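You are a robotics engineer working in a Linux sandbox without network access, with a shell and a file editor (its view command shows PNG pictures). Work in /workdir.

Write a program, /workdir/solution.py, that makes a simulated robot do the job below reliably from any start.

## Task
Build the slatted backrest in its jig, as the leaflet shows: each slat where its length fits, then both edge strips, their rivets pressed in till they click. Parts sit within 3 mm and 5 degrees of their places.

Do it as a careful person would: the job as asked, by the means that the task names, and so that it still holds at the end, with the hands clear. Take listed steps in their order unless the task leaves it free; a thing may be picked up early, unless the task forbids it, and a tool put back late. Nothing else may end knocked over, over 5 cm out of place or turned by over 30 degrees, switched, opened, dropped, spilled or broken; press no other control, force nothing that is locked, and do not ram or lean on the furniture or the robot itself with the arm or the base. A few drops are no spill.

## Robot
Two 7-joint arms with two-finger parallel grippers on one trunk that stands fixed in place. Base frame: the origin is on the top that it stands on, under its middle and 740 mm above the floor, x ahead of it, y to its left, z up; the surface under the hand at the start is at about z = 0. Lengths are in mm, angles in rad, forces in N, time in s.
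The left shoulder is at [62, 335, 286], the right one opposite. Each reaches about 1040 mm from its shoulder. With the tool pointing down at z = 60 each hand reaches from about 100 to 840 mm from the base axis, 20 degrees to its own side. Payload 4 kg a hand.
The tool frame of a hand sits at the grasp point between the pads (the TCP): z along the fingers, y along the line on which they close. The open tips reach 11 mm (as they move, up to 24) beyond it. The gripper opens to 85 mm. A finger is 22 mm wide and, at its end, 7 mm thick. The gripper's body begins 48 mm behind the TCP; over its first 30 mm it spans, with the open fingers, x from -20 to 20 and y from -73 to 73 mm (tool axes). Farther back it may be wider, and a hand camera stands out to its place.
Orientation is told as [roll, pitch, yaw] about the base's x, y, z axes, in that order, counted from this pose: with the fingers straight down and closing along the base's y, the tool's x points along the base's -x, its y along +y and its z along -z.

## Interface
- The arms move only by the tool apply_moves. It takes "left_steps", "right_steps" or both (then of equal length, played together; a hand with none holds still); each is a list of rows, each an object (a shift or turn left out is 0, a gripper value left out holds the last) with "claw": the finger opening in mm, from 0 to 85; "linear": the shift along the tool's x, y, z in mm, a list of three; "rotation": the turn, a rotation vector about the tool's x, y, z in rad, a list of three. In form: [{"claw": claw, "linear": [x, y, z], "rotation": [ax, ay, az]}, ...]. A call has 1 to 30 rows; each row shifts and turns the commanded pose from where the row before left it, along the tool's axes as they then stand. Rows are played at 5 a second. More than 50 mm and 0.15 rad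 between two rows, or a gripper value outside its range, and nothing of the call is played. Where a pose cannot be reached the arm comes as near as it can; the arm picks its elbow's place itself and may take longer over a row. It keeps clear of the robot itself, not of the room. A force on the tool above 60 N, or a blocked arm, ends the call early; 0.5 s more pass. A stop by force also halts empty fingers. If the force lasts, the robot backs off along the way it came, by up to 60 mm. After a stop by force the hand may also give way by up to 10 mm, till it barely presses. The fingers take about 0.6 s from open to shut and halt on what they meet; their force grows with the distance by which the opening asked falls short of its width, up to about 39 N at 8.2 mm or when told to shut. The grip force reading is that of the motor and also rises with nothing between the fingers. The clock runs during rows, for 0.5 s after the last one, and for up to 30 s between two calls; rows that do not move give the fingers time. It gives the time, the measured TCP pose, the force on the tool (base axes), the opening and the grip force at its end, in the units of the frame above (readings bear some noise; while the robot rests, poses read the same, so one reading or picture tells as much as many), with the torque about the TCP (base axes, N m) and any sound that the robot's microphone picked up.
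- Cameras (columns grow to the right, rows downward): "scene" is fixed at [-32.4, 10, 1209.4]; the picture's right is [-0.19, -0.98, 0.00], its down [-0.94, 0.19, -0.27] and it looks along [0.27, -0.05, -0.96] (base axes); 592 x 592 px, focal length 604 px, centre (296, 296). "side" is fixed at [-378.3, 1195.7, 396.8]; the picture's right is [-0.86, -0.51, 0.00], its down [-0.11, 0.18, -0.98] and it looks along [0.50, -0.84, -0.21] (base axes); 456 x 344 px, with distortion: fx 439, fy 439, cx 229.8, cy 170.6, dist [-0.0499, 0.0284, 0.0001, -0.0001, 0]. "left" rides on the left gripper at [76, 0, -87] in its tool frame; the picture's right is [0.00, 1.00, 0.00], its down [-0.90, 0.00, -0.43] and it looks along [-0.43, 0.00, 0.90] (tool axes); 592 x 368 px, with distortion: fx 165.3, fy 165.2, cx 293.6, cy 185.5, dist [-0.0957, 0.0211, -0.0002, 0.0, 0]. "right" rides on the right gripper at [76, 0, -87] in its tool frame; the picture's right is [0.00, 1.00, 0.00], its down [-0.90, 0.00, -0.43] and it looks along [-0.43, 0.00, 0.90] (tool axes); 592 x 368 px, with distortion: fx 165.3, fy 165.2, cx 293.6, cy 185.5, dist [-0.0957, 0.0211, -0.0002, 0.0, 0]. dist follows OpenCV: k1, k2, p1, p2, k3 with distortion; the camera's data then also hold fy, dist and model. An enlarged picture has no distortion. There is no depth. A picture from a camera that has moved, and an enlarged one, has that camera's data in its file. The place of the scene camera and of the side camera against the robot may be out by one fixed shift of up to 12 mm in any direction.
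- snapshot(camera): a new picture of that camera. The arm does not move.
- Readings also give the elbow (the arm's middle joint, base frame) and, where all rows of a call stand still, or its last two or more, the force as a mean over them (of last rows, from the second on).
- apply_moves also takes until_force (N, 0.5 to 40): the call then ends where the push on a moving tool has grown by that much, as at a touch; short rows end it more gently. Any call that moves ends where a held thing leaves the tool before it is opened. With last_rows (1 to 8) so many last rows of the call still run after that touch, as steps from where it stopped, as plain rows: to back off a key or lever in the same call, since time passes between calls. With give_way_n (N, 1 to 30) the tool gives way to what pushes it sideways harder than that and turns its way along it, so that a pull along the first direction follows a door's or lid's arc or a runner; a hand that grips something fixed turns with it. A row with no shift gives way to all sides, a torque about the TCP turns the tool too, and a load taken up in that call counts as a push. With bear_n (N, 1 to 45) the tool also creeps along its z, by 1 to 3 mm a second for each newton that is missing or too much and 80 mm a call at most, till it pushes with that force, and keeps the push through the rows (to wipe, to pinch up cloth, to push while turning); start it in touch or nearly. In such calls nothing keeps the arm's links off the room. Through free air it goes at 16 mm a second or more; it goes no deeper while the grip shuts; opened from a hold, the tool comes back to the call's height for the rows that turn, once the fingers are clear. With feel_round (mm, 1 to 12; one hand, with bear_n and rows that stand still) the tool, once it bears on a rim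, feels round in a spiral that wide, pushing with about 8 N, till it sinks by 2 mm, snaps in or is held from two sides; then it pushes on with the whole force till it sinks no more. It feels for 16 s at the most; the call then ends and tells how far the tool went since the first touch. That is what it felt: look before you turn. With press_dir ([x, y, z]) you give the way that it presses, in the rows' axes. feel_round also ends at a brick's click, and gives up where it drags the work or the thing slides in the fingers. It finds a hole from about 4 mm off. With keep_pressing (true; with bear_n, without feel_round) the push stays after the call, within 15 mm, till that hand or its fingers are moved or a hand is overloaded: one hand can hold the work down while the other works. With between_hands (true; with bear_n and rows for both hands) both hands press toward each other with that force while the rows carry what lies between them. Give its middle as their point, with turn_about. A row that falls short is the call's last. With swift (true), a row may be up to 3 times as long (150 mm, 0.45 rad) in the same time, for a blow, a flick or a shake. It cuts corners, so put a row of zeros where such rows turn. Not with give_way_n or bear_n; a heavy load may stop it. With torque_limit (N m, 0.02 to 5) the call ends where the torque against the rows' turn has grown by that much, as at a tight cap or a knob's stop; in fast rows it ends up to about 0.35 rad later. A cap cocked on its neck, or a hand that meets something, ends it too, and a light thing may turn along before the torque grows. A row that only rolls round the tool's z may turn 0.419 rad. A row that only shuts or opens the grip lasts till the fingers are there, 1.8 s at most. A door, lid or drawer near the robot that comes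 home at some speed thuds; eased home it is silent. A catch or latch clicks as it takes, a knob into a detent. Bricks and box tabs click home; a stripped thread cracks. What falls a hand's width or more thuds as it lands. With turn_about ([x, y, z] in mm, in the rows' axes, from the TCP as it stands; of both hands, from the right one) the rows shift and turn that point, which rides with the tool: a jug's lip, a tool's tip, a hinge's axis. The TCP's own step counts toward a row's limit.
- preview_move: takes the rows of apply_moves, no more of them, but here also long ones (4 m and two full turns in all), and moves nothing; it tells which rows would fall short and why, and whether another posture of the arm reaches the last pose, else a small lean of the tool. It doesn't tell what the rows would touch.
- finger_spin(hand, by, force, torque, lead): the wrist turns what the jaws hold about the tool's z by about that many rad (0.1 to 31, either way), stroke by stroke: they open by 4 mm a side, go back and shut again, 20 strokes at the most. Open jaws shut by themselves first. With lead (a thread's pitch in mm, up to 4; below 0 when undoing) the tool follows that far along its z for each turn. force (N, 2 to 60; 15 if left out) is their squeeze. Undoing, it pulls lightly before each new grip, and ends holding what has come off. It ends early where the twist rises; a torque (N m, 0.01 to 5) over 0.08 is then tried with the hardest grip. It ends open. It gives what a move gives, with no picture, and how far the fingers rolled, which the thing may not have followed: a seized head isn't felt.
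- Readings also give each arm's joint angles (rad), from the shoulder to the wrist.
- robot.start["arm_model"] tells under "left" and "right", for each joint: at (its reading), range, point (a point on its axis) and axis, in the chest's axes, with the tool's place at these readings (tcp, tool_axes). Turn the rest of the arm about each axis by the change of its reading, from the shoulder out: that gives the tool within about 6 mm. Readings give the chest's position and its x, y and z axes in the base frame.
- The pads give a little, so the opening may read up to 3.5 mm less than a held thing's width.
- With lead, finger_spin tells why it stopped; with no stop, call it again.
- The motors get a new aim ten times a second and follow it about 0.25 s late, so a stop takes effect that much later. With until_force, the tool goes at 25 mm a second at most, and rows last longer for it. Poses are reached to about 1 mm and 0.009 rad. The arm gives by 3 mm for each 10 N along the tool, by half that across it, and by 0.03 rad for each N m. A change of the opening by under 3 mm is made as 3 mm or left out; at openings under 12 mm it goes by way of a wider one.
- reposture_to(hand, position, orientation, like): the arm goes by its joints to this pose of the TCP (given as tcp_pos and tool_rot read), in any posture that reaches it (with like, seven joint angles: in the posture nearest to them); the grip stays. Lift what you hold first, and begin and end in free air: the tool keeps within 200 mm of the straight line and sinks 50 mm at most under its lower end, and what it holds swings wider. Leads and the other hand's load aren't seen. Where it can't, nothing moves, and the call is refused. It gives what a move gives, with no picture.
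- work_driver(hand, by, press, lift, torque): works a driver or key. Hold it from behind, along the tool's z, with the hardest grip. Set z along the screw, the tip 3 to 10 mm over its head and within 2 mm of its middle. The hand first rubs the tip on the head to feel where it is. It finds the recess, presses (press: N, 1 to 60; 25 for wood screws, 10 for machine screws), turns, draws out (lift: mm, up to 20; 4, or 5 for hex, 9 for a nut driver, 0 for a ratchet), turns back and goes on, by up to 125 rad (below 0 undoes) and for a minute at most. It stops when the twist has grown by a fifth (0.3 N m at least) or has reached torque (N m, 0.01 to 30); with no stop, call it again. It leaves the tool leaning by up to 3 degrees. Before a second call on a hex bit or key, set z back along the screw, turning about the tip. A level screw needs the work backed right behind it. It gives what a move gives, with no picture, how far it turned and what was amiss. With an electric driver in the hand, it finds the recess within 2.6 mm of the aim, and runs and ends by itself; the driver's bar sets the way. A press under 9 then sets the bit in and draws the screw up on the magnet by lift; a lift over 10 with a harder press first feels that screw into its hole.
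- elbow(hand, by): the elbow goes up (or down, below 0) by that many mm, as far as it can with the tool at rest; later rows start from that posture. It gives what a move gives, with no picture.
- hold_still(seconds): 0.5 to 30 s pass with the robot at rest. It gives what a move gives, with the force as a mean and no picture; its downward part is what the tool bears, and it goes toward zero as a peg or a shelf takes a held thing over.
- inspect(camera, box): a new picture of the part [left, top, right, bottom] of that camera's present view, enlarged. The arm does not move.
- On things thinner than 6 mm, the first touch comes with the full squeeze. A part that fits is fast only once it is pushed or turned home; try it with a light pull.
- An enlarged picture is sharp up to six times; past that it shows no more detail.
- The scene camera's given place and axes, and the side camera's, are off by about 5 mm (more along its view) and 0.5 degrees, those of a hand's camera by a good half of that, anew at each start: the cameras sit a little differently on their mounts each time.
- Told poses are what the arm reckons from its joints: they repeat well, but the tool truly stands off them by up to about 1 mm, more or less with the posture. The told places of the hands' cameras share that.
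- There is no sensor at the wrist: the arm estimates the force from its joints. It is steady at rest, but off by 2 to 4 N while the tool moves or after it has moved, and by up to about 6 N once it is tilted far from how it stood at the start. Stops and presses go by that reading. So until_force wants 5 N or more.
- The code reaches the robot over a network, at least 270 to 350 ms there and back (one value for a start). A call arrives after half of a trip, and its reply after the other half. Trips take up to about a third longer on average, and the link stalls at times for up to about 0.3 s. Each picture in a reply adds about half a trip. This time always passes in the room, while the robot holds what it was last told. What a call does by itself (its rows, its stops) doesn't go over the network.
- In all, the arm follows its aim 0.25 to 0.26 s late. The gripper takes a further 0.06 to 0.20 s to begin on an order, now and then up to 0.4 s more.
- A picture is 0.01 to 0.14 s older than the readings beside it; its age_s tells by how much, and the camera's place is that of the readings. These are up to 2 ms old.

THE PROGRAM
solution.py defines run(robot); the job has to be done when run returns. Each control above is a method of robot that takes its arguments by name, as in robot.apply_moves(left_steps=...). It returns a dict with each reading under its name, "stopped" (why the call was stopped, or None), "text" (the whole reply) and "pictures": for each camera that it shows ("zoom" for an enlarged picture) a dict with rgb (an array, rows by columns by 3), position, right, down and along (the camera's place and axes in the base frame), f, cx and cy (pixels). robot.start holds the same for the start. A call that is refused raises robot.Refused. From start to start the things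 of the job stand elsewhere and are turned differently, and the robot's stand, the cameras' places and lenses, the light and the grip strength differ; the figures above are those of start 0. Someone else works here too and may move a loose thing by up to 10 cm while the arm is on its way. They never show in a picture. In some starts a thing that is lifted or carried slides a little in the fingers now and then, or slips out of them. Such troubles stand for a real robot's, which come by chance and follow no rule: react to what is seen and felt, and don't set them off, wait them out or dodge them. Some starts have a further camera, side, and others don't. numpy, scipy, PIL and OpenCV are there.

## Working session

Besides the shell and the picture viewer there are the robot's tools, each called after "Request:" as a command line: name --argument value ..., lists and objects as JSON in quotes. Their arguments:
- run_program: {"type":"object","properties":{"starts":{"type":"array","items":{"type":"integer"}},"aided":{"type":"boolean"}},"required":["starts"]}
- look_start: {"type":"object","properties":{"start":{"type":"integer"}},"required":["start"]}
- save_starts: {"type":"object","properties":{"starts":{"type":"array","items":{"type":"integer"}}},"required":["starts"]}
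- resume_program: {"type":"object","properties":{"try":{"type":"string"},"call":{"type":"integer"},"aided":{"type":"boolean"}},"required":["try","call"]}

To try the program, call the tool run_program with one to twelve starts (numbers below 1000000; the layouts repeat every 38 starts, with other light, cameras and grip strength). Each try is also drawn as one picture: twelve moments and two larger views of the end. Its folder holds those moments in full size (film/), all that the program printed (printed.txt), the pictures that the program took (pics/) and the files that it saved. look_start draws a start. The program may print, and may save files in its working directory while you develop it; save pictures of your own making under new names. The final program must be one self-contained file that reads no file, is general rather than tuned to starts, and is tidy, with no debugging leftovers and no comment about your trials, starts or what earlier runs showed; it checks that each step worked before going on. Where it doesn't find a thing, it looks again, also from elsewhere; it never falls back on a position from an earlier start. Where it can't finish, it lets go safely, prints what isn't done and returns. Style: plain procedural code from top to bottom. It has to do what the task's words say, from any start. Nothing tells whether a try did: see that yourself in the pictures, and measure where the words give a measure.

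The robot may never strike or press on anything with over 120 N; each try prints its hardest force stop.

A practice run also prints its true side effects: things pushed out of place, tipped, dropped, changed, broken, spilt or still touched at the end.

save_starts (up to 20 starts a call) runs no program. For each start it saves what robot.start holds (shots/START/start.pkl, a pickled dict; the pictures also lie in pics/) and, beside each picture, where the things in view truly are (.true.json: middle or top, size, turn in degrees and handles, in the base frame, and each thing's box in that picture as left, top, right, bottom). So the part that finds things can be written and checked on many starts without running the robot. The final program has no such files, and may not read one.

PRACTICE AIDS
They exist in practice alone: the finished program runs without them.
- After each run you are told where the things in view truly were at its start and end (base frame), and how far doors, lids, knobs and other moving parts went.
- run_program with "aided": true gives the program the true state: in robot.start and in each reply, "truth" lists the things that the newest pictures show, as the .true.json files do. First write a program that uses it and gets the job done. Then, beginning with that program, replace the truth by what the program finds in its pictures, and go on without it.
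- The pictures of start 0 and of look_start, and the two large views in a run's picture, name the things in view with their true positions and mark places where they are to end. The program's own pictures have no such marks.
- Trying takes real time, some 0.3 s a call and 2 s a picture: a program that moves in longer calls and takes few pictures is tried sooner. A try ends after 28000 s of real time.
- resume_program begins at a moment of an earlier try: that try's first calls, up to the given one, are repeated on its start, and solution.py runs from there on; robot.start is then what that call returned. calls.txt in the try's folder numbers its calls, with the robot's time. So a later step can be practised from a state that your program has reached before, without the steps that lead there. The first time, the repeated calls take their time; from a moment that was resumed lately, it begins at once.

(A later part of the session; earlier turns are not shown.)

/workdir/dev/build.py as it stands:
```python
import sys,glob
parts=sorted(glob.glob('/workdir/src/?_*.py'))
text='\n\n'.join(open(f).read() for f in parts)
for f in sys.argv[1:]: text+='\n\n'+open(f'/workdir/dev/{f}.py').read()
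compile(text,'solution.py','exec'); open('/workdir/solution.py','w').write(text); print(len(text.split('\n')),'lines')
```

```bash
cd /workdir; python dev/build.py hooks; wc -l solution.py; cat src/c_vision.py
```

```text
2116 lines
2115 solution.py
# ------------------------------------------------------------------------------------- pictures

def told_pose(shot):
    told = pose(shot["position"])
    told[:3, :3] = Rotation.from_matrix(np.c_[shot["right"], shot["down"], shot["along"]]).as_matrix()
    return told


def view_of(picture):
    """The pose that takes base coordinates to camera coordinates."""
    return inv(picture.told @ job.mount[picture.hand])


def pixels(picture, points):
    """Picture places of points in camera coordinates."""
    return picture.centre + picture.f * points[..., :2] / np.maximum(points[..., 2:], 1.0)


def project(picture, points):
    return pixels(picture, apply(view_of(picture), points))


def ground_points(picture, places, z):
    """Where the rays through picture places come down to the height z."""
    camera = inv(view_of(picture))
    rays = np.c_[(np.atleast_2d(places) - picture.centre) / picture.f, np.ones(np.size(places) // 2)] @ camera[:3, :3].T
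    return camera[:3, 3] + rays * ((z - camera[2, 3]) / np.minimum(rays[:, 2], -0.05))[:, None]


def sample(image, places, smooth=True):
    """Image values at an array of picture places; 0 outside the image."""
    grid = np.clip(places, -9999, 9999).astype(np.float32)
    return cv2.remap(image, grid[..., 0], grid[..., 1], cv2.INTER_LINEAR if smooth else cv2.INTER_NEAREST)


def fill(mask, corners, value=1):
    hull = cv2.convexHull(np.round(8 * np.clip(corners, -9999, 9999)).astype(np.int32))
    return cv2.fillConvexPoly(mask, hull, value, shift=3)


def silhouette(picture, pieces, where, grow=0):
    mask = np.zeros(picture.rgb.shape[:2], np.uint8)
    view = view_of(picture) @ where
    for piece in pieces:
        points = apply(view, piece)
        if points[:, 2].min() > 1:
            fill(mask, pixels(picture, points))
    return cv2.dilate(mask, disc(grow))


def disc(radius):
    size = 2 * int(round(radius)) + 1
    return cv2.getStructuringElement(cv2.MORPH_ELLIPSE, (size, size))


def tones(rgb):
    """Per pixel: lack of green, warmth and brightness, as logarithms."""
    red, green, blue = np.moveaxis(np.log(cv2.GaussianBlur(rgb, (0, 0), 1.0) + 2), -1, 0)
    return np.dstack([red + blue - 2 * green, red - blue, green])


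def table_tone(rgb):
    """The commonest greenish tone of a wide picture."""
    values = tones(rgb).reshape(-1, 3)
    values = values[(values[:, 2] > 3.7) & (values[:, 2] < 5.45)]
    values = values[values[:, 0] < np.percentile(values[:, 0], 15) + 0.1]
    return np.median(values, 0)


def colour_maps(rgb, table):
    """How much each pixel looks like each kind of thing (0 to 1). A strip is blue, but in glare only just."""
    grey, warm, light = np.moveaxis(tones(rgb) - table.astype(np.float32), -1, 0)

    def above(values, level, width):
        return np.clip(0.5 + (values - level) / width, 0, 1)

    strip, wood = above(-warm, 0.40, 0.2), above(warm, 0.38, 0.2)
    neutral = above(grey, 0.17, 0.12) * (1 - strip) * (1 - wood)
    backdrop = ((neutral < 0.3) & (light > -1.0)).astype(np.float32)
    level = cv2.blur(light * backdrop, (121, 121)) / (cv2.blur(backdrop, (121, 121)) + 0.02)
    bright = above(light - level, -0.28, 0.2)
    dark = np.maximum(neutral * (1 - bright), above(level - light, 1.0, 0.3))
    bare = above(-abs(grey), -0.13, 0.06) * above(-abs(warm), -0.22, 0.1)
    return {"table": bare * (1 - dark), "wood": wood * (1 - dark), "blue": strip * (1 - dark),
            "strip": above(-warm, 0.14, 0.2), "grey": neutral, "slat": neutral * bright, "dark": dark}


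def develop(hand, shot, tool, opening):
    """Turn a picture of the robot's into one with camera pose, colour maps and the mask of what is in view."""
    picture = SimpleNamespace(hand=hand, rgb=np.asarray(shot["rgb"], np.float32), told=told_pose(shot), tool=tool,
                              f=shot["f"], centre=np.array([shot["cx"], shot["cy"]]) - 0.5, opening=opening)
    if hand not in job.table_tone:
        job.table_tone[hand] = table_tone(picture.rgb)
    picture.colours = colour_maps(picture.rgb, job.table_tone[hand])
    margin = picture.f * (0.004 if hand in job.calibrated else 0.05)
    picture.open = 1 - silhouette(picture, gripper_pieces(opening), tool, margin + 1)
    picture.open[:4] = picture.open[-4:] = picture.open[:, :4] = picture.open[:, -4:] = 0
    return picture


# ------------------------------------------------------------------------------ fitting outlines

def visible_edges(picture, shape, view, mask):
    """The shape's edge samples that can be seen: points, picture places, outward normals, lip flags."""
    edges = shape.edges
    rays = inv(view)[:3, 3] - edges[:, :3]
    first, second = (edges[:, 6:9] * rays).sum(1) > 0, (edges[:, 9:12] * rays).sum(1) > 0
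    lip = edges[:, 12] > 0
    edges = edges[np.where(lip, first, first & ~second if shape is FRAME else first != second)]
    points = apply(view, edges[:, :3])
    places = pixels(picture, points)
    along = pixels(picture, apply(view, edges[:, :3] + 0.1 * edges[:, 3:6])) - places
    normals = unit(along[:, ::-1] * [1, -1])
    outward = np.where(edges[:, 12:] > 0, edges[:, 9:12], edges[:, 6:9] + edges[:, 9:12])
    outward = pixels(picture, apply(view, edges[:, :3] + 0.1 * outward)) - places
    normals *= np.where((normals * outward).sum(1) < 0, -1, 1)[:, None]
    keep = points[:, 2] > 20
    for strip in same_colour(STRIP, job.placed) if shape is RIVET else ():
        keep &= (abs(apply(inv(view_of(picture) @ strip.pose), points)) > STRIP.points.max(0) + [0, 0, 0.5]).any(1)
    if keep.any():
        keep &= sample(mask, places[None], False)[0] > 0
        if shape.colour in ("slat", "strip") or shape is RIVET:
            own = silhouette(picture, shape.pieces, inv(view_of(picture)) @ view)
            keep &= (sample(own, (places + 2.0 * normals)[None], False)[0] == 0) | (edges[:, 12] > 0)
    return edges[keep, :3], places[keep], normals[keep], edges[keep, 12] > 0


def find_edges(picture, colour, places, normals, lip, reach):
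    """How far along its normal each edge lies from its expected place, and whether it is a clear one."""
    steps = np.arange(-np.ceil(reach) - 4, np.ceil(reach) + 4.1, 0.5)
    lines = places[:, None] + steps[None, :, None] * normals[:, None]
    along = (normals[:, ::-1] * [1, -1])[:, None]
    profile = sum(sample(picture.rgb, lines + k * along) for k in (-1, 0, 1)) / 3
    slope = 2 * ndimage.gaussian_filter1d(profile, 1.6, axis=1, order=1)
    strength = np.where(lip[:, None], -slope.sum(2) / np.sqrt(3), norm(slope, axis=2))
    member = sample(picture.colours[colour], lines)
    leaving = np.where(lip[:, None], 1, np.clip(np.roll(member, 5, 1) - np.roll(member, -5, 1), 0, 1))
    if colour == "dark":
        leaving = np.maximum(leaving, 0.5 * (slope.sum(2) > 0))
    peak = (strength >= np.roll(strength, 1, 1)) & (strength > np.roll(strength, -1, 1)) & (abs(steps) <= reach)
    height, width = picture.open.shape
    peak &= ((lines > 2) & (lines < [width - 3, height - 3])).all(2)
    score = peak * np.sqrt(np.maximum(strength, 0)) * (0.15 + leaving) * np.exp(-0.5 * (steps / reach) ** 2)
    rows, best = np.arange(len(places)), np.clip(score.argmax(1), 1, len(steps) - 2)
    before, top, after = (strength[rows, best + k] for k in (-1, 0, 1))
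    offsets = steps[best] + 0.25 * np.clip((before - after) / np.minimum(before - 2 * top + after, -1e-6), -1, 1)
    clear = (score[rows, best] > 0) & (top > 2.0)
    return offsets, clear * (0.25 + 0.75 * leaving[rows, best])


def fit_outlines(sights, spread, reaches, changes=0.0):
    """Find the small changes that lay outlines on their pictures.

    A sight is (picture, shape, mask, view), where view(changes) takes the shape to the camera.
    spread is each change's expected size, and reaches the search width of each round in mm.
    Gives the changes, the outline's visible points and whether each of them lies on an edge.
    """
    spread = np.asarray(spread, float)
    changes = changes + np.zeros(len(spread))
    for reach_mm in reaches:
        matrix, pull = np.diag(spread ** -2.0), -changes / spread ** 2
        seen, hits = [np.zeros((0, 3))], [np.zeros(0, bool)]
        for picture, shape, mask, view in sights:
            points, places, normals, lip = visible_edges(picture, shape, view(changes), mask)
            if len(points) < 5:
                continue
            scale = picture.f / np.median(apply(view(changes), points)[:, 2])
            reach = max(2.0, reach_mm * scale)
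            offsets, trust = find_edges(picture, shape.colour, places, normals, lip, reach)
            if shape is FRAME and reach_mm > 1.3:
                trust[lip] = 0  # Shadows in the pockets look like their lips, so the rim comes first.
            slopes = np.array([((pixels(picture, apply(view(changes + step), points)) - places) * normals).sum(1)
                               for step in np.diag(spread * 1e-3)]).T / (spread * 1e-3)
            weights = trust / (1 + (offsets / (0.35 * reach)) ** 2) ** 2 / max(1.0, 0.4 * reach) ** 2
            matrix += slopes.T @ (slopes * weights[:, None])
            pull += slopes.T @ (weights * offsets)
            seen.append(points)
            hits.append((trust > 0.4) & (abs(offsets) < max(1.2, 0.5 * scale)))
        changes += np.linalg.solve(matrix, pull)
    return changes, np.vstack(seen), np.concatenate(hits)


def locate(pictures, shape, guess, spread, reach, hidden_by=()):
    """Refine a shape's pose. spread: shifts and turns about its own axes and, for a slat, its stretch.

    A picture from a second place may be a little off against the first.
    The result's share is the part of the outline that lies on edges; ends is the same for a bar's poorer end.
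    """
    def view(picture):
        apart = norm(picture.told[:3, 3] - pictures[0].told[:3, 3]) > 5
        return lambda changes: (view_of(picture) @ moved(guess, apart * changes[7:]) @ nudge(changes)
                                @ np.diag([1 + changes[6], 1, 1, 1]))

    sights = [(picture, shape, uncovered(picture, hidden_by), view(picture)) for picture in pictures]
    reaches = [*np.geomspace(reach, 0.6, 3 + int(2 * np.log(reach / 0.6))), 0.6]
    changes, points, hits = fit_outlines(sights, (*spread, 1e-6)[:7] + (0.3, 0.3, 0.3), reaches)
    ends = [side * points[:, 0] > shape.points[:, 0].max() - np.where(abs(points[:, 1]) < 4, 15, 1.5) for side in (-1, 1)]
    ends = [1.0 if shape is RIVET else hits[end].sum() / max(end.sum(), 4) for end in ends]
    return SimpleNamespace(shape=shape, pose=guess @ nudge(changes), stretch=1 + changes[6], hits=hits.sum(),
                           share=hits.sum() / max(len(hits), 20), ends=min(ends), best_end=max(ends))


def same_colour(shape, things):
    return [thing for thing in things if thing.shape.colour == shape.colour]


def uncovered(picture, things):
    """The mask of the pixels that show neither the hand nor one of the things."""
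    mask = picture.open
    for thing in things:
        mask = mask & (1 - silhouette(picture, thing.shape.pieces, thing.pose, 1 + picture.f / 150))
    return mask


def photograph(hand, points=None, margin=6):
    """An enlarged picture of some points of the room, or the whole view without distortion."""
    arm, lens = job.arm[hand], job.robot.start["pictures"][hand]
    size = np.array(lens["rgb"].shape[1::-1], float)
    low, high = np.zeros(2), size
    if points is not None:
        rays = apply(inv(arm.tool @ job.camera[hand] @ job.mount[hand]), np.atleast_2d(points))
        rays = np.clip(rays[:, :2] / np.maximum(rays[:, 2:], 1), -2, 2)
        square = (rays ** 2).sum(1, keepdims=True)
        places = lens["f"] * rays * (1 + lens["dist"][0] * square + lens["dist"][1] * square ** 2) + [lens["cx"], lens["cy"]]
        half = size / 2 * np.clip(((np.ptp(places, axis=0) + 2 * margin) / size).max(), 1 / 6, 1)
        centre = np.clip((places.min(0) + places.max(0)) / 2, half, size - half)
        low, high = centre - half, centre + half
    reply = note(job.robot.inspect(camera=hand, box=np.r_[low, high].tolist()))
    return develop(hand, reply["pictures"]["zoom"], arm.tool, arm.opening)
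```

```bash
cd /workdir; cat src/d_find.py | head -330
```

```text
# ---------------------------------------------------------------------------------- looking round

def cheapest(options, judge):
    """The option with the least sum of its own cost and the judge's; the judge's None rules it out."""
    best, least = None, np.inf
    for option in sorted(options, key=lambda option: option.cost):
        if option.cost >= least:
            break
        extra = judge(option, least - option.cost)
        if extra is not None and option.cost + extra < least:
            best = option
            best.total = least = option.cost + extra
    return best


def look(points, height, hands=HANDS, wish=lambda tool, eye: 0.0, showing=None):
    """Take a camera above some points and photograph them, or others. wish gives each pose a further cost."""
    points = np.atleast_2d(points)
    centre = points.mean(0)
    slants = [np.zeros(3)] + [size * towards(k * np.pi / 4) for size in (0.22, 0.45, 0.7) for k in range(8)]
    options = []
    for heading, lean in itertools.product(np.arange(16) * np.pi / 8, (0, 0.3, -0.3, 0.6, -0.6)):
        upright = tool_pose((0, 0, 0), heading, lean)
        for slant in slants:
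            eye = centre + height * (UP + slant)
            x, y, z = ((points - eye) @ upright[:3, :3]).T
            if (x > -0.45 * z).all() and (x < 0.3 * z).all() and (abs(y) < 1.2 * z).all():
                tool = moved(upright, eye - upright[:3, :3] @ CAMERA_AT)
                cost = 3 * norm(slant) + 0.5 * abs(lean) + wish(tool, eye)
                options += [SimpleNamespace(cost=cost, hand=hand, tool=tool) for hand in hands]
    heights = travel_map()

    def judge(option, allowed):
        arm, joints = job.arm[option.hand], posture(option.hand, option.tool)
        if joints is None:
            return None
        cost = strain(joints) + 0.3 * abs(joints - arm.joints).max() + setbacks_at(option.hand, option.tool)
        cloud = moving_cloud(option.hand, arm.opening, None)
        if cost < allowed and headroom(apply(option.tool, cloud), heights) > 3:
            return None if hover_over(option.hand, option.tool, cloud, heights) is None else cost
        return None

    for _ in range(3):
        view = cheapest(options, judge)
        if view is None:
            break
        try:
            travel(view.hand, view.tool)
            return photograph(view.hand, points if showing is None else showing)
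        except Setback:
            job.setbacks.append(view)
    raise Setback("no camera gets a view there")


def setbacks_at(hand, tool):
    """A cost for poses like those at which something went wrong before."""
    return sum(2.5 for old in job.setbacks if old.hand == hand and norm(old.tool[:3, 3] - tool[:3, 3]) < 30
               and norm(old.tool[:3, :3] - tool[:3, :3]) < 0.5)


def look_twice(points, height, showing=None):
    """Two pictures of some points from directions that differ enough to tell heights."""
    first = look(points, height, job.calibrated, showing=showing)
    before = first.told[:3, 3]
    second = look(points, height, [first.hand], lambda tool, eye: 30 * max(0, 0.42 - norm(eye - before) / height), showing)
    return [first, second]


def from_above(picture, image, z):
    """An image laid on a 4 mm grid of the map, as if all that it shows lay at the height z."""
    xs, ys = np.meshgrid(*(start + np.arange(0, size, 4) for start, size in zip(MAP_ORIGIN, MAP_SIZE)))
    return sample((image * picture.open).astype(np.float32), project(picture, np.dstack([xs, ys, np.full(xs.shape, z)])))


def map_room(pictures):
    """Mark as obstacles all places where neither table nor a known part has been seen."""
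    for picture in pictures:
        seen = (from_above(picture, picture.colours["table"], 0) > 0.6).astype(np.uint8)
        job.table |= cv2.morphologyEx(seen, cv2.MORPH_OPEN, disc(2))
    job.table |= (part_heights(10)[::4, ::4] > 0).astype(np.uint8)
    labels, _ = ndimage.label(cv2.morphologyEx(job.table, cv2.MORPH_CLOSE, disc(4)))
    sizes = np.bincount(labels.ravel())
    free = (labels > 0) & (sizes[labels] > 0.15 * sizes[1:].max())
    inside = [np.argwhere(free)[:, ::-1]] + [(place[:2] + ring(150, 16)[:, :2] - MAP_ORIGIN) / 4 for place in job.stands]
    inside = np.vstack(inside)
    inside = fill(np.zeros_like(job.table), np.vstack([inside, inside * [0, 1]])) > 0
    # Obstacles may lean back a little from their foot, as a leaflet on its stand does.
    depth = np.cumsum(~free, 1)
    depth -= np.maximum.accumulate(depth * free, 1)
    room = np.where(inside, np.where(free, TABLE, np.minimum(20 + 16 * depth, job.tops)), WALL).astype(np.float32)
    for place, radius in POSTS:
        fill(room, (ring(radius, 16)[:, :2] + place - MAP_ORIGIN) / 4, TALL)
    job.room, job.room_for_links = (cv2.resize(cv2.dilate(room, disc(margin / 4)), MAP_SIZE, interpolation=cv2.INTER_NEAREST)
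                                    for margin in (8, LINK_RADIUS + 4))


def gauge_obstacles(point):
    """Look at a point from all sides. Obstacles near it end below the lines along which the table is seen."""
    near = fill(np.zeros_like(job.table), (ring(220, 16) + point - [*MAP_ORIGIN, 0])[:, :2] / 4)
    for side in ring(300, 8):
        with contextlib.suppress(Setback):
            picture = look(point, 427, job.calibrated, lambda tool, eye: norm((eye - point - side)[:2]) / 25, point + ring(260, 8))
            clear = np.maximum(picture.colours["table"], 1 - uncovered(picture, job.loose))
            for z in (*range(20, 100, 8), 120, 160, 200):
                seen = cv2.morphologyEx(near & (from_above(picture, clear, z) > 0.6), cv2.MORPH_OPEN, disc(1))
                job.tops = np.minimum(job.tops, np.where(seen, z, TALL))
            map_room([picture])


def scan_table(x, height):
    """Pictures of the table in bands across the robot's reach, taken from about the line at x."""
    ys = MAP_ORIGIN[1] + np.flatnonzero((job.room[:, 400:900] < 0).any(1))
    low, high = np.clip((-900, 700) if job.frame is None else job.frame[1, 3] + np.array([-520, 440]),
                        ys.min() + 110, ys.max() - 110)
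    pictures = []
    for y in np.linspace(low, high, 2 + int((high - low) / 195)):
        try:
            pictures.append(look([[x - 350, y, 0], [x + 350, y, 0]], height, [HANDS[int(y > 0)]]))
        except Setback:
            continue
        map_room(pictures[-1:])
    return pictures


# ------------------------------------------------------------------------ the frame and the cameras

def find_frame(pictures):
    """Search the pictures for the grey trapezoid with the jig's wood inside it."""
    seen = np.maximum(sum(from_above(picture, 1, FRAME_HEIGHT) for picture in pictures), 1)
    grey = sum(from_above(p, p.colours["dark"] + p.colours["slat"], FRAME_HEIGHT) for p in pictures) / seen
    wood = sum(from_above(p, p.colours["wood"], FRAME_HEIGHT) for p in pictures) / seen
    matches = []
    for heading in np.radians(np.arange(0, 360, 3)):
        outer, inner, middle = (fill(np.zeros((121, 121), np.float32),
                                     60 + apply(pose(heading=heading), frame_outline(inset, 0))[:, :2] / 4)
                                for inset in (2, 24, 45))
        score = cv2.filter2D(grey, -1, (outer - inner) / (outer - inner).sum()) + cv2.filter2D(wood, -1, middle / middle.sum())
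        _, best, _, place = cv2.minMaxLoc(score)
        matches.append((best, heading, place))
    score, heading, place = max(matches)
    guess = pose([*(MAP_ORIGIN + 4 * np.array(place)), FRAME_HEIGHT], heading)
    nearest = min(pictures, key=lambda picture: norm(picture.told[:3, 3] - guess[:3, 3]))
    return locate([nearest], FRAME, guess, (6, 6, 3, 1e-3, 1e-3, 0.03), 10).pose if score > 1.4 else None


def calibrate(hand):
    """Measure how a hand's camera sits on its mount, from its pads and three views of the frame."""
    set_fingers(hand, 30)
    points = apply(job.frame, ring(25, 4))
    azimuth = heading_of(job.frame[:3, 3] - SHOULDER[hand])
    pictures = []
    for spin in sorted((-1.9, 0, 1.9), key=lambda spin: spin * np.sign(job.arm[hand].joints[6]), reverse=True):
        pictures.append(look(points, 250, [hand], lambda tool, eye: 2 * abs(wrap(heading_of(tool[:3, 0]) - azimuth + spin)),
                             apply(job.frame, frame_outline(0, 0))))
    close_up = photograph(hand, apply(job.arm[hand].tool, pad_shape(30).edges[:, :3]), 15)
    job.mount[hand], job.frame = fit_mount(pictures, close_up)
    job.jig[hand] = job.frame
    job.calibrated.append(hand)


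def fit_mount(pictures, close_up):
    """The camera's true pose against its told one, and the frame's pose. Each view may be a little off."""
    level = pose([*job.frame[:2, 3], FRAME_HEIGHT + TABLE / 2], heading_of(job.frame[:3, 0]))

    def frame_at(changes):
        return level @ pose(changes[6:9], changes[9])

    def view(k):
        return lambda changes: (inv(moved(pictures[k].told, changes[10 + 3 * k:13 + 3 * k]) @ nudge(changes))
                                @ frame_at(changes))

    sights = [(picture, FRAME, picture.open, view(k)) for k, picture in enumerate(pictures)]
    spread = [5, 5, 9] + [0.007] * 3 + [8, 8, 0.3, 0.02] + [0.3] * 9 + [0.04]
    changes, _, hits = fit_outlines(sights, spread, (16, 14, 12, 10, 8, 6, 4, 3, 2, 1.5, 1, 0.6))
    if hits.mean() < 0.55:
        raise Setback("the frame's outline does not fit the pictures")
    sights.append((close_up, pad_shape(close_up.opening), np.ones_like(close_up.open),
                   lambda changes: inv(close_up.told @ nudge(changes)) @ close_up.tool @ np.diag([1, 1 + changes[-1], 1, 1])))
    changes, _, _ = fit_outlines(sights, spread, (2.5, 2, 1.5, 1, 0.6, 0.6), changes)
    return nudge(changes), frame_at(changes)


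def sight_frame(pictures, hidden_by):
    """Measure the frame anew within its play in the jig. Shadows look much like its lips, so several places are tried."""
    jig, fits = job.jig[pictures[0].hand], []
    for guess in [job.frame] + [moved(jig, shift) for shift in sorted(1.3 * box(range(-2, 3), range(-2, 3), [0]), key=norm)[:21]]:
        fit = locate(pictures, FRAME, guess, (1, 1, 0.5, 0.002, 0.002, 0.004), 1.2, hidden_by)
        if norm(fit.pose[:2, 3] - jig[:2, 3]) < 4 and fit.share > 0.5:
            fits.append(fit)
            if fit.share > 0.88 and fit.hits >= max(other.hits for other in fits):
                break
    if not fits:
        return job.frame
    fit = max(fits, key=lambda fit: fit.hits * fit.share * np.exp(-sum(norm(fit.pose[:2, 3] - known[:2, 3]) ** 2
                                                                       for known in (jig, job.frame)) / 32))
    job.frame = pose([*fit.pose[:2, 3], job.frame[2, 3]], heading_of(fit.pose[:3, 0]))
    for seat in job.placed:
        seat.pose = job.frame @ seat.local
    return fit.pose


# --------------------------------------------------------------------------------- the loose parts

def patches(picture, mask, z, thinnest):
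    """The whole patches of a mask that are thick enough, each as points at the height z."""
    scale = picture.f / (picture.told[2, 3] - z)
    labels, _ = ndimage.label(cv2.morphologyEx(mask, cv2.MORPH_OPEN, disc(max(1, thinnest / 2 * scale))))
    cut = set(labels[cv2.erode(picture.open, disc(2)) == 0])
    found = []
    for label in set(np.flatnonzero(np.bincount(labels.ravel()) > 35 * scale ** 2)) - cut - {0}:
        points = ground_points(picture, np.argwhere(labels == label)[:, ::-1], z)
        centre, sides, angle = cv2.minAreaRect(points[:, :2].astype(np.float32))
        if job.room[cells(np.array(centre))] < WALL:
            found.append(SimpleNamespace(points=points, centre=np.r_[centre, z], length=max(sides), width=min(sides),
                                         heading=np.radians(angle + 90 * (sides[1] > sides[0]))))
    return found


def over_table(picture, mask, z):
    """The part of a mask that does not lie on obstacles."""
    mask = mask.copy()
    mask[mask > 0] = job.room[cells(ground_points(picture, np.argwhere(mask)[:, ::-1], z))] < 0
    return mask


def bar_colour(picture, shape):
    return picture.colours["blue" if shape is STRIP else "slat"]


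def bar_patches(picture, shape):
    """The patches that have the size and colour of a bar like a shape."""
    z = min(shape.height, 15)
    mask = (bar_colour(picture, shape) > 0.5) & uncovered(picture, same_colour(shape, job.placed))
    return [patch for some in (mask, over_table(picture, mask, z)) for patch in patches(picture, some, z, 2)
            if 190 < patch.length < 340 and 6 < patch.width < 50]


def rolls_of(shape):
    """The ways up in which a bar can lie."""
    return (0, np.pi / 2) if shape is STRIP else (0, np.pi / 2, np.pi, -np.pi / 2)


def resting(shape, where, heights):
    """A shape's pose raised or lowered till it stands on the map."""
    return moved(where, (TABLE / -2 - headroom(apply(where, shape.points), heights)) * UP)


def on_table(shape, where):
    return moved(where, (0.3 - apply(where, shape.points)[:, 2].min()) * UP)


def evidence(picture, shape, known):
    """Per pixel: 1 for a bar's colour that no known part explains, below 0 for other colours, else 0."""
    scale, own = picture.f / picture.told[2, 3], bar_colour(picture, shape)
    fresh = (own > 0.5) & picture.open
    for thing in same_colour(shape, known):
        fresh &= 1 - silhouette(picture, thing.shape.pieces, thing.pose, 0.6 + scale)
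    too_wide = cv2.dilate(cv2.morphologyEx(fresh, cv2.MORPH_OPEN, disc(26 * scale)), disc(6 * scale))
    other = np.clip(1 - 2 * own, 0, 1) * (1 - 0.5 * picture.colours["dark"]) * picture.open
    return (over_table(picture, fresh & (1 - too_wide), 20) - other).astype(np.float32)


def coverage(picture, image, shape, poses):
    """For each of a bar's poses, the sum of an image over its silhouette; ones give about 1 from above."""
    points, normals, views = shape.skin[:, :3], shape.skin[:, 3:], view_of(picture) @ poses
    seen = points @ views[:, :3, :3].transpose(0, 2, 1) + views[:, None, :3, 3]
    facing = -(points * normals).sum(1) - np.einsum("ni,nij->nj", views[:, :3, 3], views[:, :3, :3]) @ normals.T
    areas = np.maximum(facing, 0) / np.maximum(norm(seen, axis=2), 50)
    return 2.7 * (sample(image, pixels(picture, seen)) * areas).mean(1)


def hunt(pictures, shape, others):
    """Seek a bar that lies anyhow, even across others: breed poses till they cover the most evidence.

    Gives the best pose for each way up, best first, each with its score.
    """
    rng, heights = np.random.default_rng(0), np.maximum(heights_with(others), job.room)
    images = [evidence(picture, shape, others + job.placed) for picture in pictures]
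    seeds = np.vstack([ground_points(picture, np.argwhere(image > 0)[:, ::-1], rng.uniform(5, 70, (image > 0).sum()))
                       for picture, image in zip(pictures, images)] + [job.frame[:3, 3]])

    def poses(rows):
        result = np.tile(np.eye(4), (len(rows), 1, 1))
        result[:, :3, :3], result[:, :3, 3] = Rotation.from_euler("ZYX", rows[:, 3:]).as_matrix(), rows[:, :3]
        return result @ pose((0, 0, -0.6 * shape.height))

    def scores(where):
        points = shape.skin[:, :3] @ where[:, :3, :3].transpose(0, 2, 1) + where[:, None, :3, 3]
        halves = np.array_split(points[..., 2] - heights[cells(points)], 2, axis=1)
        unrest = sum(np.maximum(abs(half.min(1)) - 2.5, 0) for half in halves)
        return sum(coverage(*pair, shape, where) for pair in zip(pictures, images)) - np.minimum(0.015 * unrest, 0.6)

    found = []
    for roll in rolls_of(shape):
        rows = np.c_[rng.choice(seeds, 8000), rng.uniform(0, np.pi, 8000), rng.normal([0, roll], 0.1, (8000, 2))]
        rows[:, :3] -= poses(rows)[:, :3, 0] * rng.uniform(-0.5, 0.5, (8000, 1)) * shape.length
        for size in np.geomspace(1, 0.03, 40):
            best = rows[np.argsort(-scores(poses(rows)))[:25]]
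            parents, first, second = (rng.choice(best, 200) for _ in range(3))
            alike = norm((first - second)[:, :3], axis=1, keepdims=True) < 60
            children = parents + 0.6 * alike * (first - second) + size * rng.normal(0, [6, 6, 6, 0.05, 0.05, 0.15], (200, 6))
            children[:, 5] = np.clip(children[:, 5], roll - 0.6, roll + 0.6)
            rows = np.vstack([best, children])
        where = poses(best[:1])
        found.append(SimpleNamespace(shape=shape, pose=where[0], score=scores(where)[0], share=0.5, ends=0.0))
    return sorted(found, key=lambda thing: -thing.score)


def missing_slats():
    return [slat for slat in SLATS if all(seat.shape is not slat for seat in job.placed)] or SLATS


def slat_of_length(length):
    return min(missing_slats(), key=lambda slat: abs(slat.length - length))


def is_sure(fit):
    return fit.share > 0.72 and fit.ends > 0.6


def quality(fit):
    return fit.share + 0.3 * fit.ends


def fit_slat(pictures, shape, guess, others):
    """Fit a slat and settle which one it is. If its ends are not clear, either end is held and each length tried."""
    def refit(slat, where):
        return locate(pictures, slat, where, (1, 1, 1, 0.02, 0.01, 0.01), 1.5, others)

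    rough = locate(pictures, shape, guess, (6, 4, 4, 0.05, 0.05, 0.05, 0.05), 10, others)
```

```bash
cd /workdir; cat src/d_find.py | tail -n +331
```

```text
    fit = refit(slat_of_length(shape.length * rough.stretch), rough.pose)
    if fit.share < 0.6 or fit.ends > 0.6:
        return fit
    return max((refit(slat, rough.pose @ pose((side * (slat.length - shape.length * rough.stretch) / 2, 0, 0)))
                for slat in missing_slats() for side in (-1, 1)), key=quality)


def fit_bar(pictures, shape, guesses, others):
    """The best fit of a bar among the guesses."""
    fits, others = [], same_colour(shape, others)
    for guess in guesses:
        if shape is STRIP:
            fits.append(locate(pictures, shape, guess, (6, 4, 4, 0.05, 0.05, 0.05), 10, others))
        else:
            fits.append(fit_slat(pictures, shape, guess, others))
        if is_sure(fits[-1]):
            break
    fit = max(fits, key=quality)
    heading, pitch, roll = Rotation.from_matrix(fit.pose[:3, :3]).as_euler("ZYX")
    if abs(pitch) < 0.03 and abs(np.sin(2 * roll)) < 0.25 and apply(fit.pose, fit.shape.points)[:, 2].min() < 5:
        fit.pose = on_table(fit.shape, pose(fit.pose[:3, 3], heading, 0, round(2 * roll / np.pi) * np.pi / 2))
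    return fit


def nearest_pictures(pictures, point):
    """The two pictures that show a point most nearly from above."""
    showing = [p for p in pictures if sample(p.open, project(p, point)[None, None], False)[0, 0]]
    showing = [picture for picture in showing if picture.hand in job.calibrated] or showing
    return sorted(showing, key=lambda picture: norm(picture.told[:2, 3] - point[:2]))[:2]


def lies_at(thing, centre, heading):
    """Whether a part lies about at a place and, if it is a bar, along a heading."""
    own = heading_of(thing.pose[:3, 0])
    along, aside, _ = abs((centre - middle_of(thing)) @ pose(heading=own)[:3, :3])
    return along < 8 + 0.3 * thing.shape.length and aside < 13 and (thing.shape is RIVET or abs(np.sin(heading - own)) < 0.1)


def is_among(thing, things):
    return any(lies_at(other, middle_of(thing), heading_of(thing.pose[:3, 0])) for other in same_colour(thing.shape, things))


def heights_with(things):
    """The heights of the jig, the parts in their seats and the bars among some things."""
    known, job.loose = job.loose, [thing for thing in things if thing.shape is not RIVET]
    heights, job.loose = part_heights(0), known
    return heights


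def nearest_first(pictures, find):
    """What is found in each of the pictures, in the order of the distance from its camera."""
    seen = [(norm(picture.told[:2, 3] - patch.centre[:2]), patch) for picture in pictures for patch in find(picture)]
    return [patch for _, patch in sorted(seen, key=lambda pair: pair[0])]


def find_parts(pictures):
    """Bring the list of loose parts up to date with some pictures."""
    unseen = [thing for thing in job.loose if not nearest_pictures(pictures, middle_of(thing))]
    known = [thing for thing in job.loose if thing.shape is not RIVET and is_sure(thing)]
    found, heights = [], heights_with([])
    for kind in (SLATS[0], STRIP):
        for patch in nearest_first(pictures, lambda picture: bar_patches(picture, kind)):
            if not any(lies_at(thing, patch.centre, patch.heading) for thing in same_colour(kind, found) if is_sure(thing)):
                shape = STRIP if kind is STRIP else slat_of_length(patch.length)
                others = [thing for thing in found + known if is_sure(thing) and not lies_at(thing, patch.centre, patch.heading)]
                guesses = [resting(shape, pose(patch.centre, patch.heading, 0, roll) @ pose(-shape.height / 2 * UP), heights)
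                           for roll in rolls_of(shape)]
                fit = fit_bar(nearest_pictures(pictures, patch.centre), shape, guesses, others + job.placed)
                found += [fit] * int(fit.share > 0.5)
    for thing in known:
        showing = nearest_pictures(pictures, middle_of(thing))
        if showing and not is_among(thing, filter(is_sure, found)):
            found += [thing] * int(locate(showing, thing.shape, thing.pose, (1, 1, 1, 0.01, 0.01, 0.01), 2).share > 0.35)
    heights = heights_with(found)
    for patch in nearest_first(pictures, lambda picture: rivet_patches(picture, found + same_colour(RIVET, job.placed))):
        guess = resting(RIVET, pose(patch.centre - 5 * towards(patch.heading), patch.heading), heights)
        found.append(SimpleNamespace(shape=RIVET, pose=guess, share=0.5 * patch.surround, ends=0.0))
    job.loose = []
    for thing in sorted(found + unseen, key=lambda thing: not is_sure(thing)):
        twin = thing.shape.colour == "slat" and is_sure(thing) and any(other.shape is thing.shape for other in job.loose)
        if not twin and not is_among(thing, job.loose + job.placed):
            job.loose.append(thing)


def middle_of(thing):
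    return apply(thing.pose, (thing.shape.points.min(0) + thing.shape.points.max(0)) / 2)


def rivet_patches(picture, known):
    """Dark patches of a rivet's size that have table, wood or the backrest all round them."""
    scale = picture.f / (picture.told[2, 3] - 8)
    bars = [silhouette(picture, thing.shape.pieces, thing.pose) for thing in job.placed if thing.shape is not RIVET]
    frame = silhouette(picture, [np.vstack(FRAME.rails)] if bars else FRAME.rails, job.frame, 1 + 2 * scale)
    mask = 1 - frame + frame * cv2.erode(np.max([0 * frame] + bars, 0), disc(2 * scale))
    mask &= (picture.colours["dark"] > 0.5) & uncovered(picture, known)
    found = patches(picture, cv2.morphologyEx(mask, cv2.MORPH_CLOSE, disc(max(1, scale))), 8, 4.8)
    backdrop = np.maximum(picture.colours["table"] + picture.colours["wood"], 0.7 * (frame | (1 - uncovered(picture, known))))
    for patch in found:
        patch.surround = sample(backdrop.astype(np.float32), project(picture, patch.centre + ring(22, 24))[None]).mean()
    return [patch for patch in found if 7 < patch.length < 38 and 5 < patch.width < 27 and patch.surround > 0.55
            and job.room[cells(patch.centre)] < TALL]


def forget(thing):
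    job.loose = [other for other in job.loose if other is not thing]


def rivet_guesses(picture, near):
    """The poses at which a rivet's outline runs best along steps from dark to light and from grey to colour."""
    scale = picture.f / norm(picture.told[:3, 3] - near)
    slopes = 0
    for image, level in ((np.log(picture.rgb.mean(2) + 4), 0.06), (-picture.colours["grey"], 0.15)):
        slope = np.dstack(np.gradient(cv2.GaussianBlur(image, (0, 0), 0.7 * scale))[::-1]) * scale
        slopes += (slope / (norm(slope, axis=2, keepdims=True) + level)).astype(np.float32)
    shifts = scale * box(*[np.arange(-13, 13.1, 0.65)] * 2, [0])[:, None, :2]
    matches = []
    for heading, pitch in [*itertools.product(np.radians(np.arange(0, 360, 7.5)), (0.3, -0.05)), (0, -np.pi / 2)]:
        where = pose(near, heading, pitch) @ pose((-3.5, 0, 0))
        _, places, normals, _ = visible_edges(picture, RIVET, view_of(picture) @ where, picture.open)
        if len(places) > 20:
            scores = (sample(slopes, places + shifts) * normals).sum((1, 2)) / (len(places) + 25)
            shift = ground_points(picture, project(picture, near) + shifts[scores.argmax()], near[2])[0] - near
            matches.append((scores.max(), where[:3, 3] + shift, heading, pitch))
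    # One outline cannot tell a shank that slants down from one that slants up.
    matches = sorted(matches, key=lambda match: -match[0])[:3]
    return [pose(at, heading, slant) for _, at, heading, pitch in matches
            for slant in ((0.3, -0.05, -0.35) if pitch > -1 else (pitch, -pitch))]


def fit_in_hole(pictures, hole):
    """The best fit of a rivet that stands in a strip's hole, at any depth."""
    return max((locate(pictures, RIVET, pose(hole + height * UP, 0, np.pi / 2), (2, 1.2, 1.2, 1e-6, 0.12, 0.12), 4)
                for height in (5.5, 8.5, 11.5)), key=lambda fit: fit.share)


def fit_rivet(pictures, thing, heights):
    """The pose of a rivet that lies near its known place, on the table or on whatever else is there."""
    eye = inv(view_of(pictures[0]))[:3, 3]
    fits = [locate(pictures, RIVET, thing.pose, (2, 2, 2, 1e-6, 0.15, 0.15), 4)]
    fits += [fit_in_hole(pictures, hole) for hole in apply(job.frame, HOLES + STRIP_THICK * UP)
             if norm((hole - thing.pose[:3, 3])[:2]) < 15]
    for guess in rivet_guesses(pictures[0], middle_of(thing)):
        lowest = apply(guess, RIVET.points)[:, 2].min()
        for level in np.unique(np.round(heights[cells(guess[:3, 3] + ring(4, 6))] / 3) * 3):
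            ray = guess[:3, 3] - eye
            where = moved(guess, ray * (level - lowest) / ray[2])
            fits.append(locate(pictures, RIVET, where, (2, 2, 2, 1e-6, 0.15, 0.15), 3))
    fit = max(fits, key=lambda fit: fit.share)
    if apply(fit.pose, RIVET.points)[:, 2].min() < 3.5:
        height = on_table(RIVET, fit.pose)[2, 3]
        fit.pose[:3, 3] = ground_points(pictures[0], project(pictures[0], fit.pose[:3, 3]), height)[0]
    return fit


def greyness(picture, thing):
    mask = silhouette(picture, thing.shape.pieces, thing.pose)
    return (mask * np.maximum(picture.colours["grey"], picture.colours["dark"])).sum() / max(mask.sum(), 1)


def examine_rivet(thing, others):
    pictures = look_twice(middle_of(thing) + ring(22, 4), 190)
    fit = fit_rivet(pictures, thing, heights_with(others))
    return fit if fit.share > 0.7 and greyness(pictures[0], fit) > 0.45 else None


def is_measured(fit):
    """Whether a part's pose is known well enough to take it with a narrow opening."""
    return fit.share > 0.6 and fit.ends > 0.4


def examine_bar(thing, others):
    """Fit a bar to pictures from above and from both its sides. If its outline is not clear, a rough pose has to do."""
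    points, across = apply(thing.pose, thing.shape.points), towards(heading_of(thing.pose[:3, 0]) + np.pi / 2)
    pictures = []
    for side in (0, 0.45, -0.45):
        pictures.append(look(points, 270, [pictures[0].hand] if pictures else job.calibrated,
                             lambda tool, eye: 12 * abs((eye - middle_of(thing)) @ across / 270 - side),
                             (points[::8, None] + ring(35, 4)).reshape(-1, 3)))
    if norm((middle_of(thing) - job.frame[:3, 3])[:2]) < 150:
        sight_frame(pictures, job.placed + [thing])
    fit = fit_bar(pictures, thing.shape, [thing.pose], others + job.placed)
    if is_sure(fit):
        return fit
    rough = hunt(pictures, thing.shape, others)
    fit = max(fit, fit_bar(pictures, thing.shape, [guess.pose for guess in rough], others + job.placed), key=quality)
    return fit if is_measured(fit) or fit.share > 0.78 else rough[0] if rough[0].score > 0.35 else None


def examine(thing):
    """Measure from close by how a part lies, and which slat it is."""
    forget(thing)
    fit = (examine_rivet if thing.shape is RIVET else examine_bar)(thing, list(filter(is_sure, job.loose)))
    if fit is None:
        if thing.share > 0.5:
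            job.missed_at = middle_of(thing)
        job.blanks.append(thing)
        raise Setback("the part does not lie where it was seen")
    job.loose = [other for other in job.loose if not is_among(other, [fit])] + [fit]
    return fit


def search(shape):
    """The loose parts that may be of a shape. If none is known, look where one was missed, then everywhere.

    Things that have already been examined in vain are passed over, till nothing else is left.
    """
    def candidates():
        return [thing for thing in job.loose
                if (thing.shape is shape or thing.shape.colour == shape.colour and not is_sure(thing))
                and (is_sure(thing) or not is_among(thing, job.blanks))]

    def look_through(pictures):
        find_parts(pictures)
        if pictures and shape is not RIVET and not candidates():
            job.loose += [thing for thing in hunt(pictures, shape, job.loose + job.blanks)[:1] if thing.score > 0.25]

    if job.missed_at is not None:
        near, job.missed_at = job.missed_at * [1, 1, 0], None
        with contextlib.suppress(Setback):
            look_through(look_twice(near + ring(30, 4), 400, ring(130 + shape.points[:, 0].max(), 8) + near))
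    for x, height in ((330, 427), (220, 380), (440, 427)):
        if not candidates():
            look_through(scan_table(x, height))
            map_room([])
        if not candidates() and x == 220:
            job.blanks = []
    if not candidates():
        raise Setback("the part is nowhere to be seen")
    return candidates()
```

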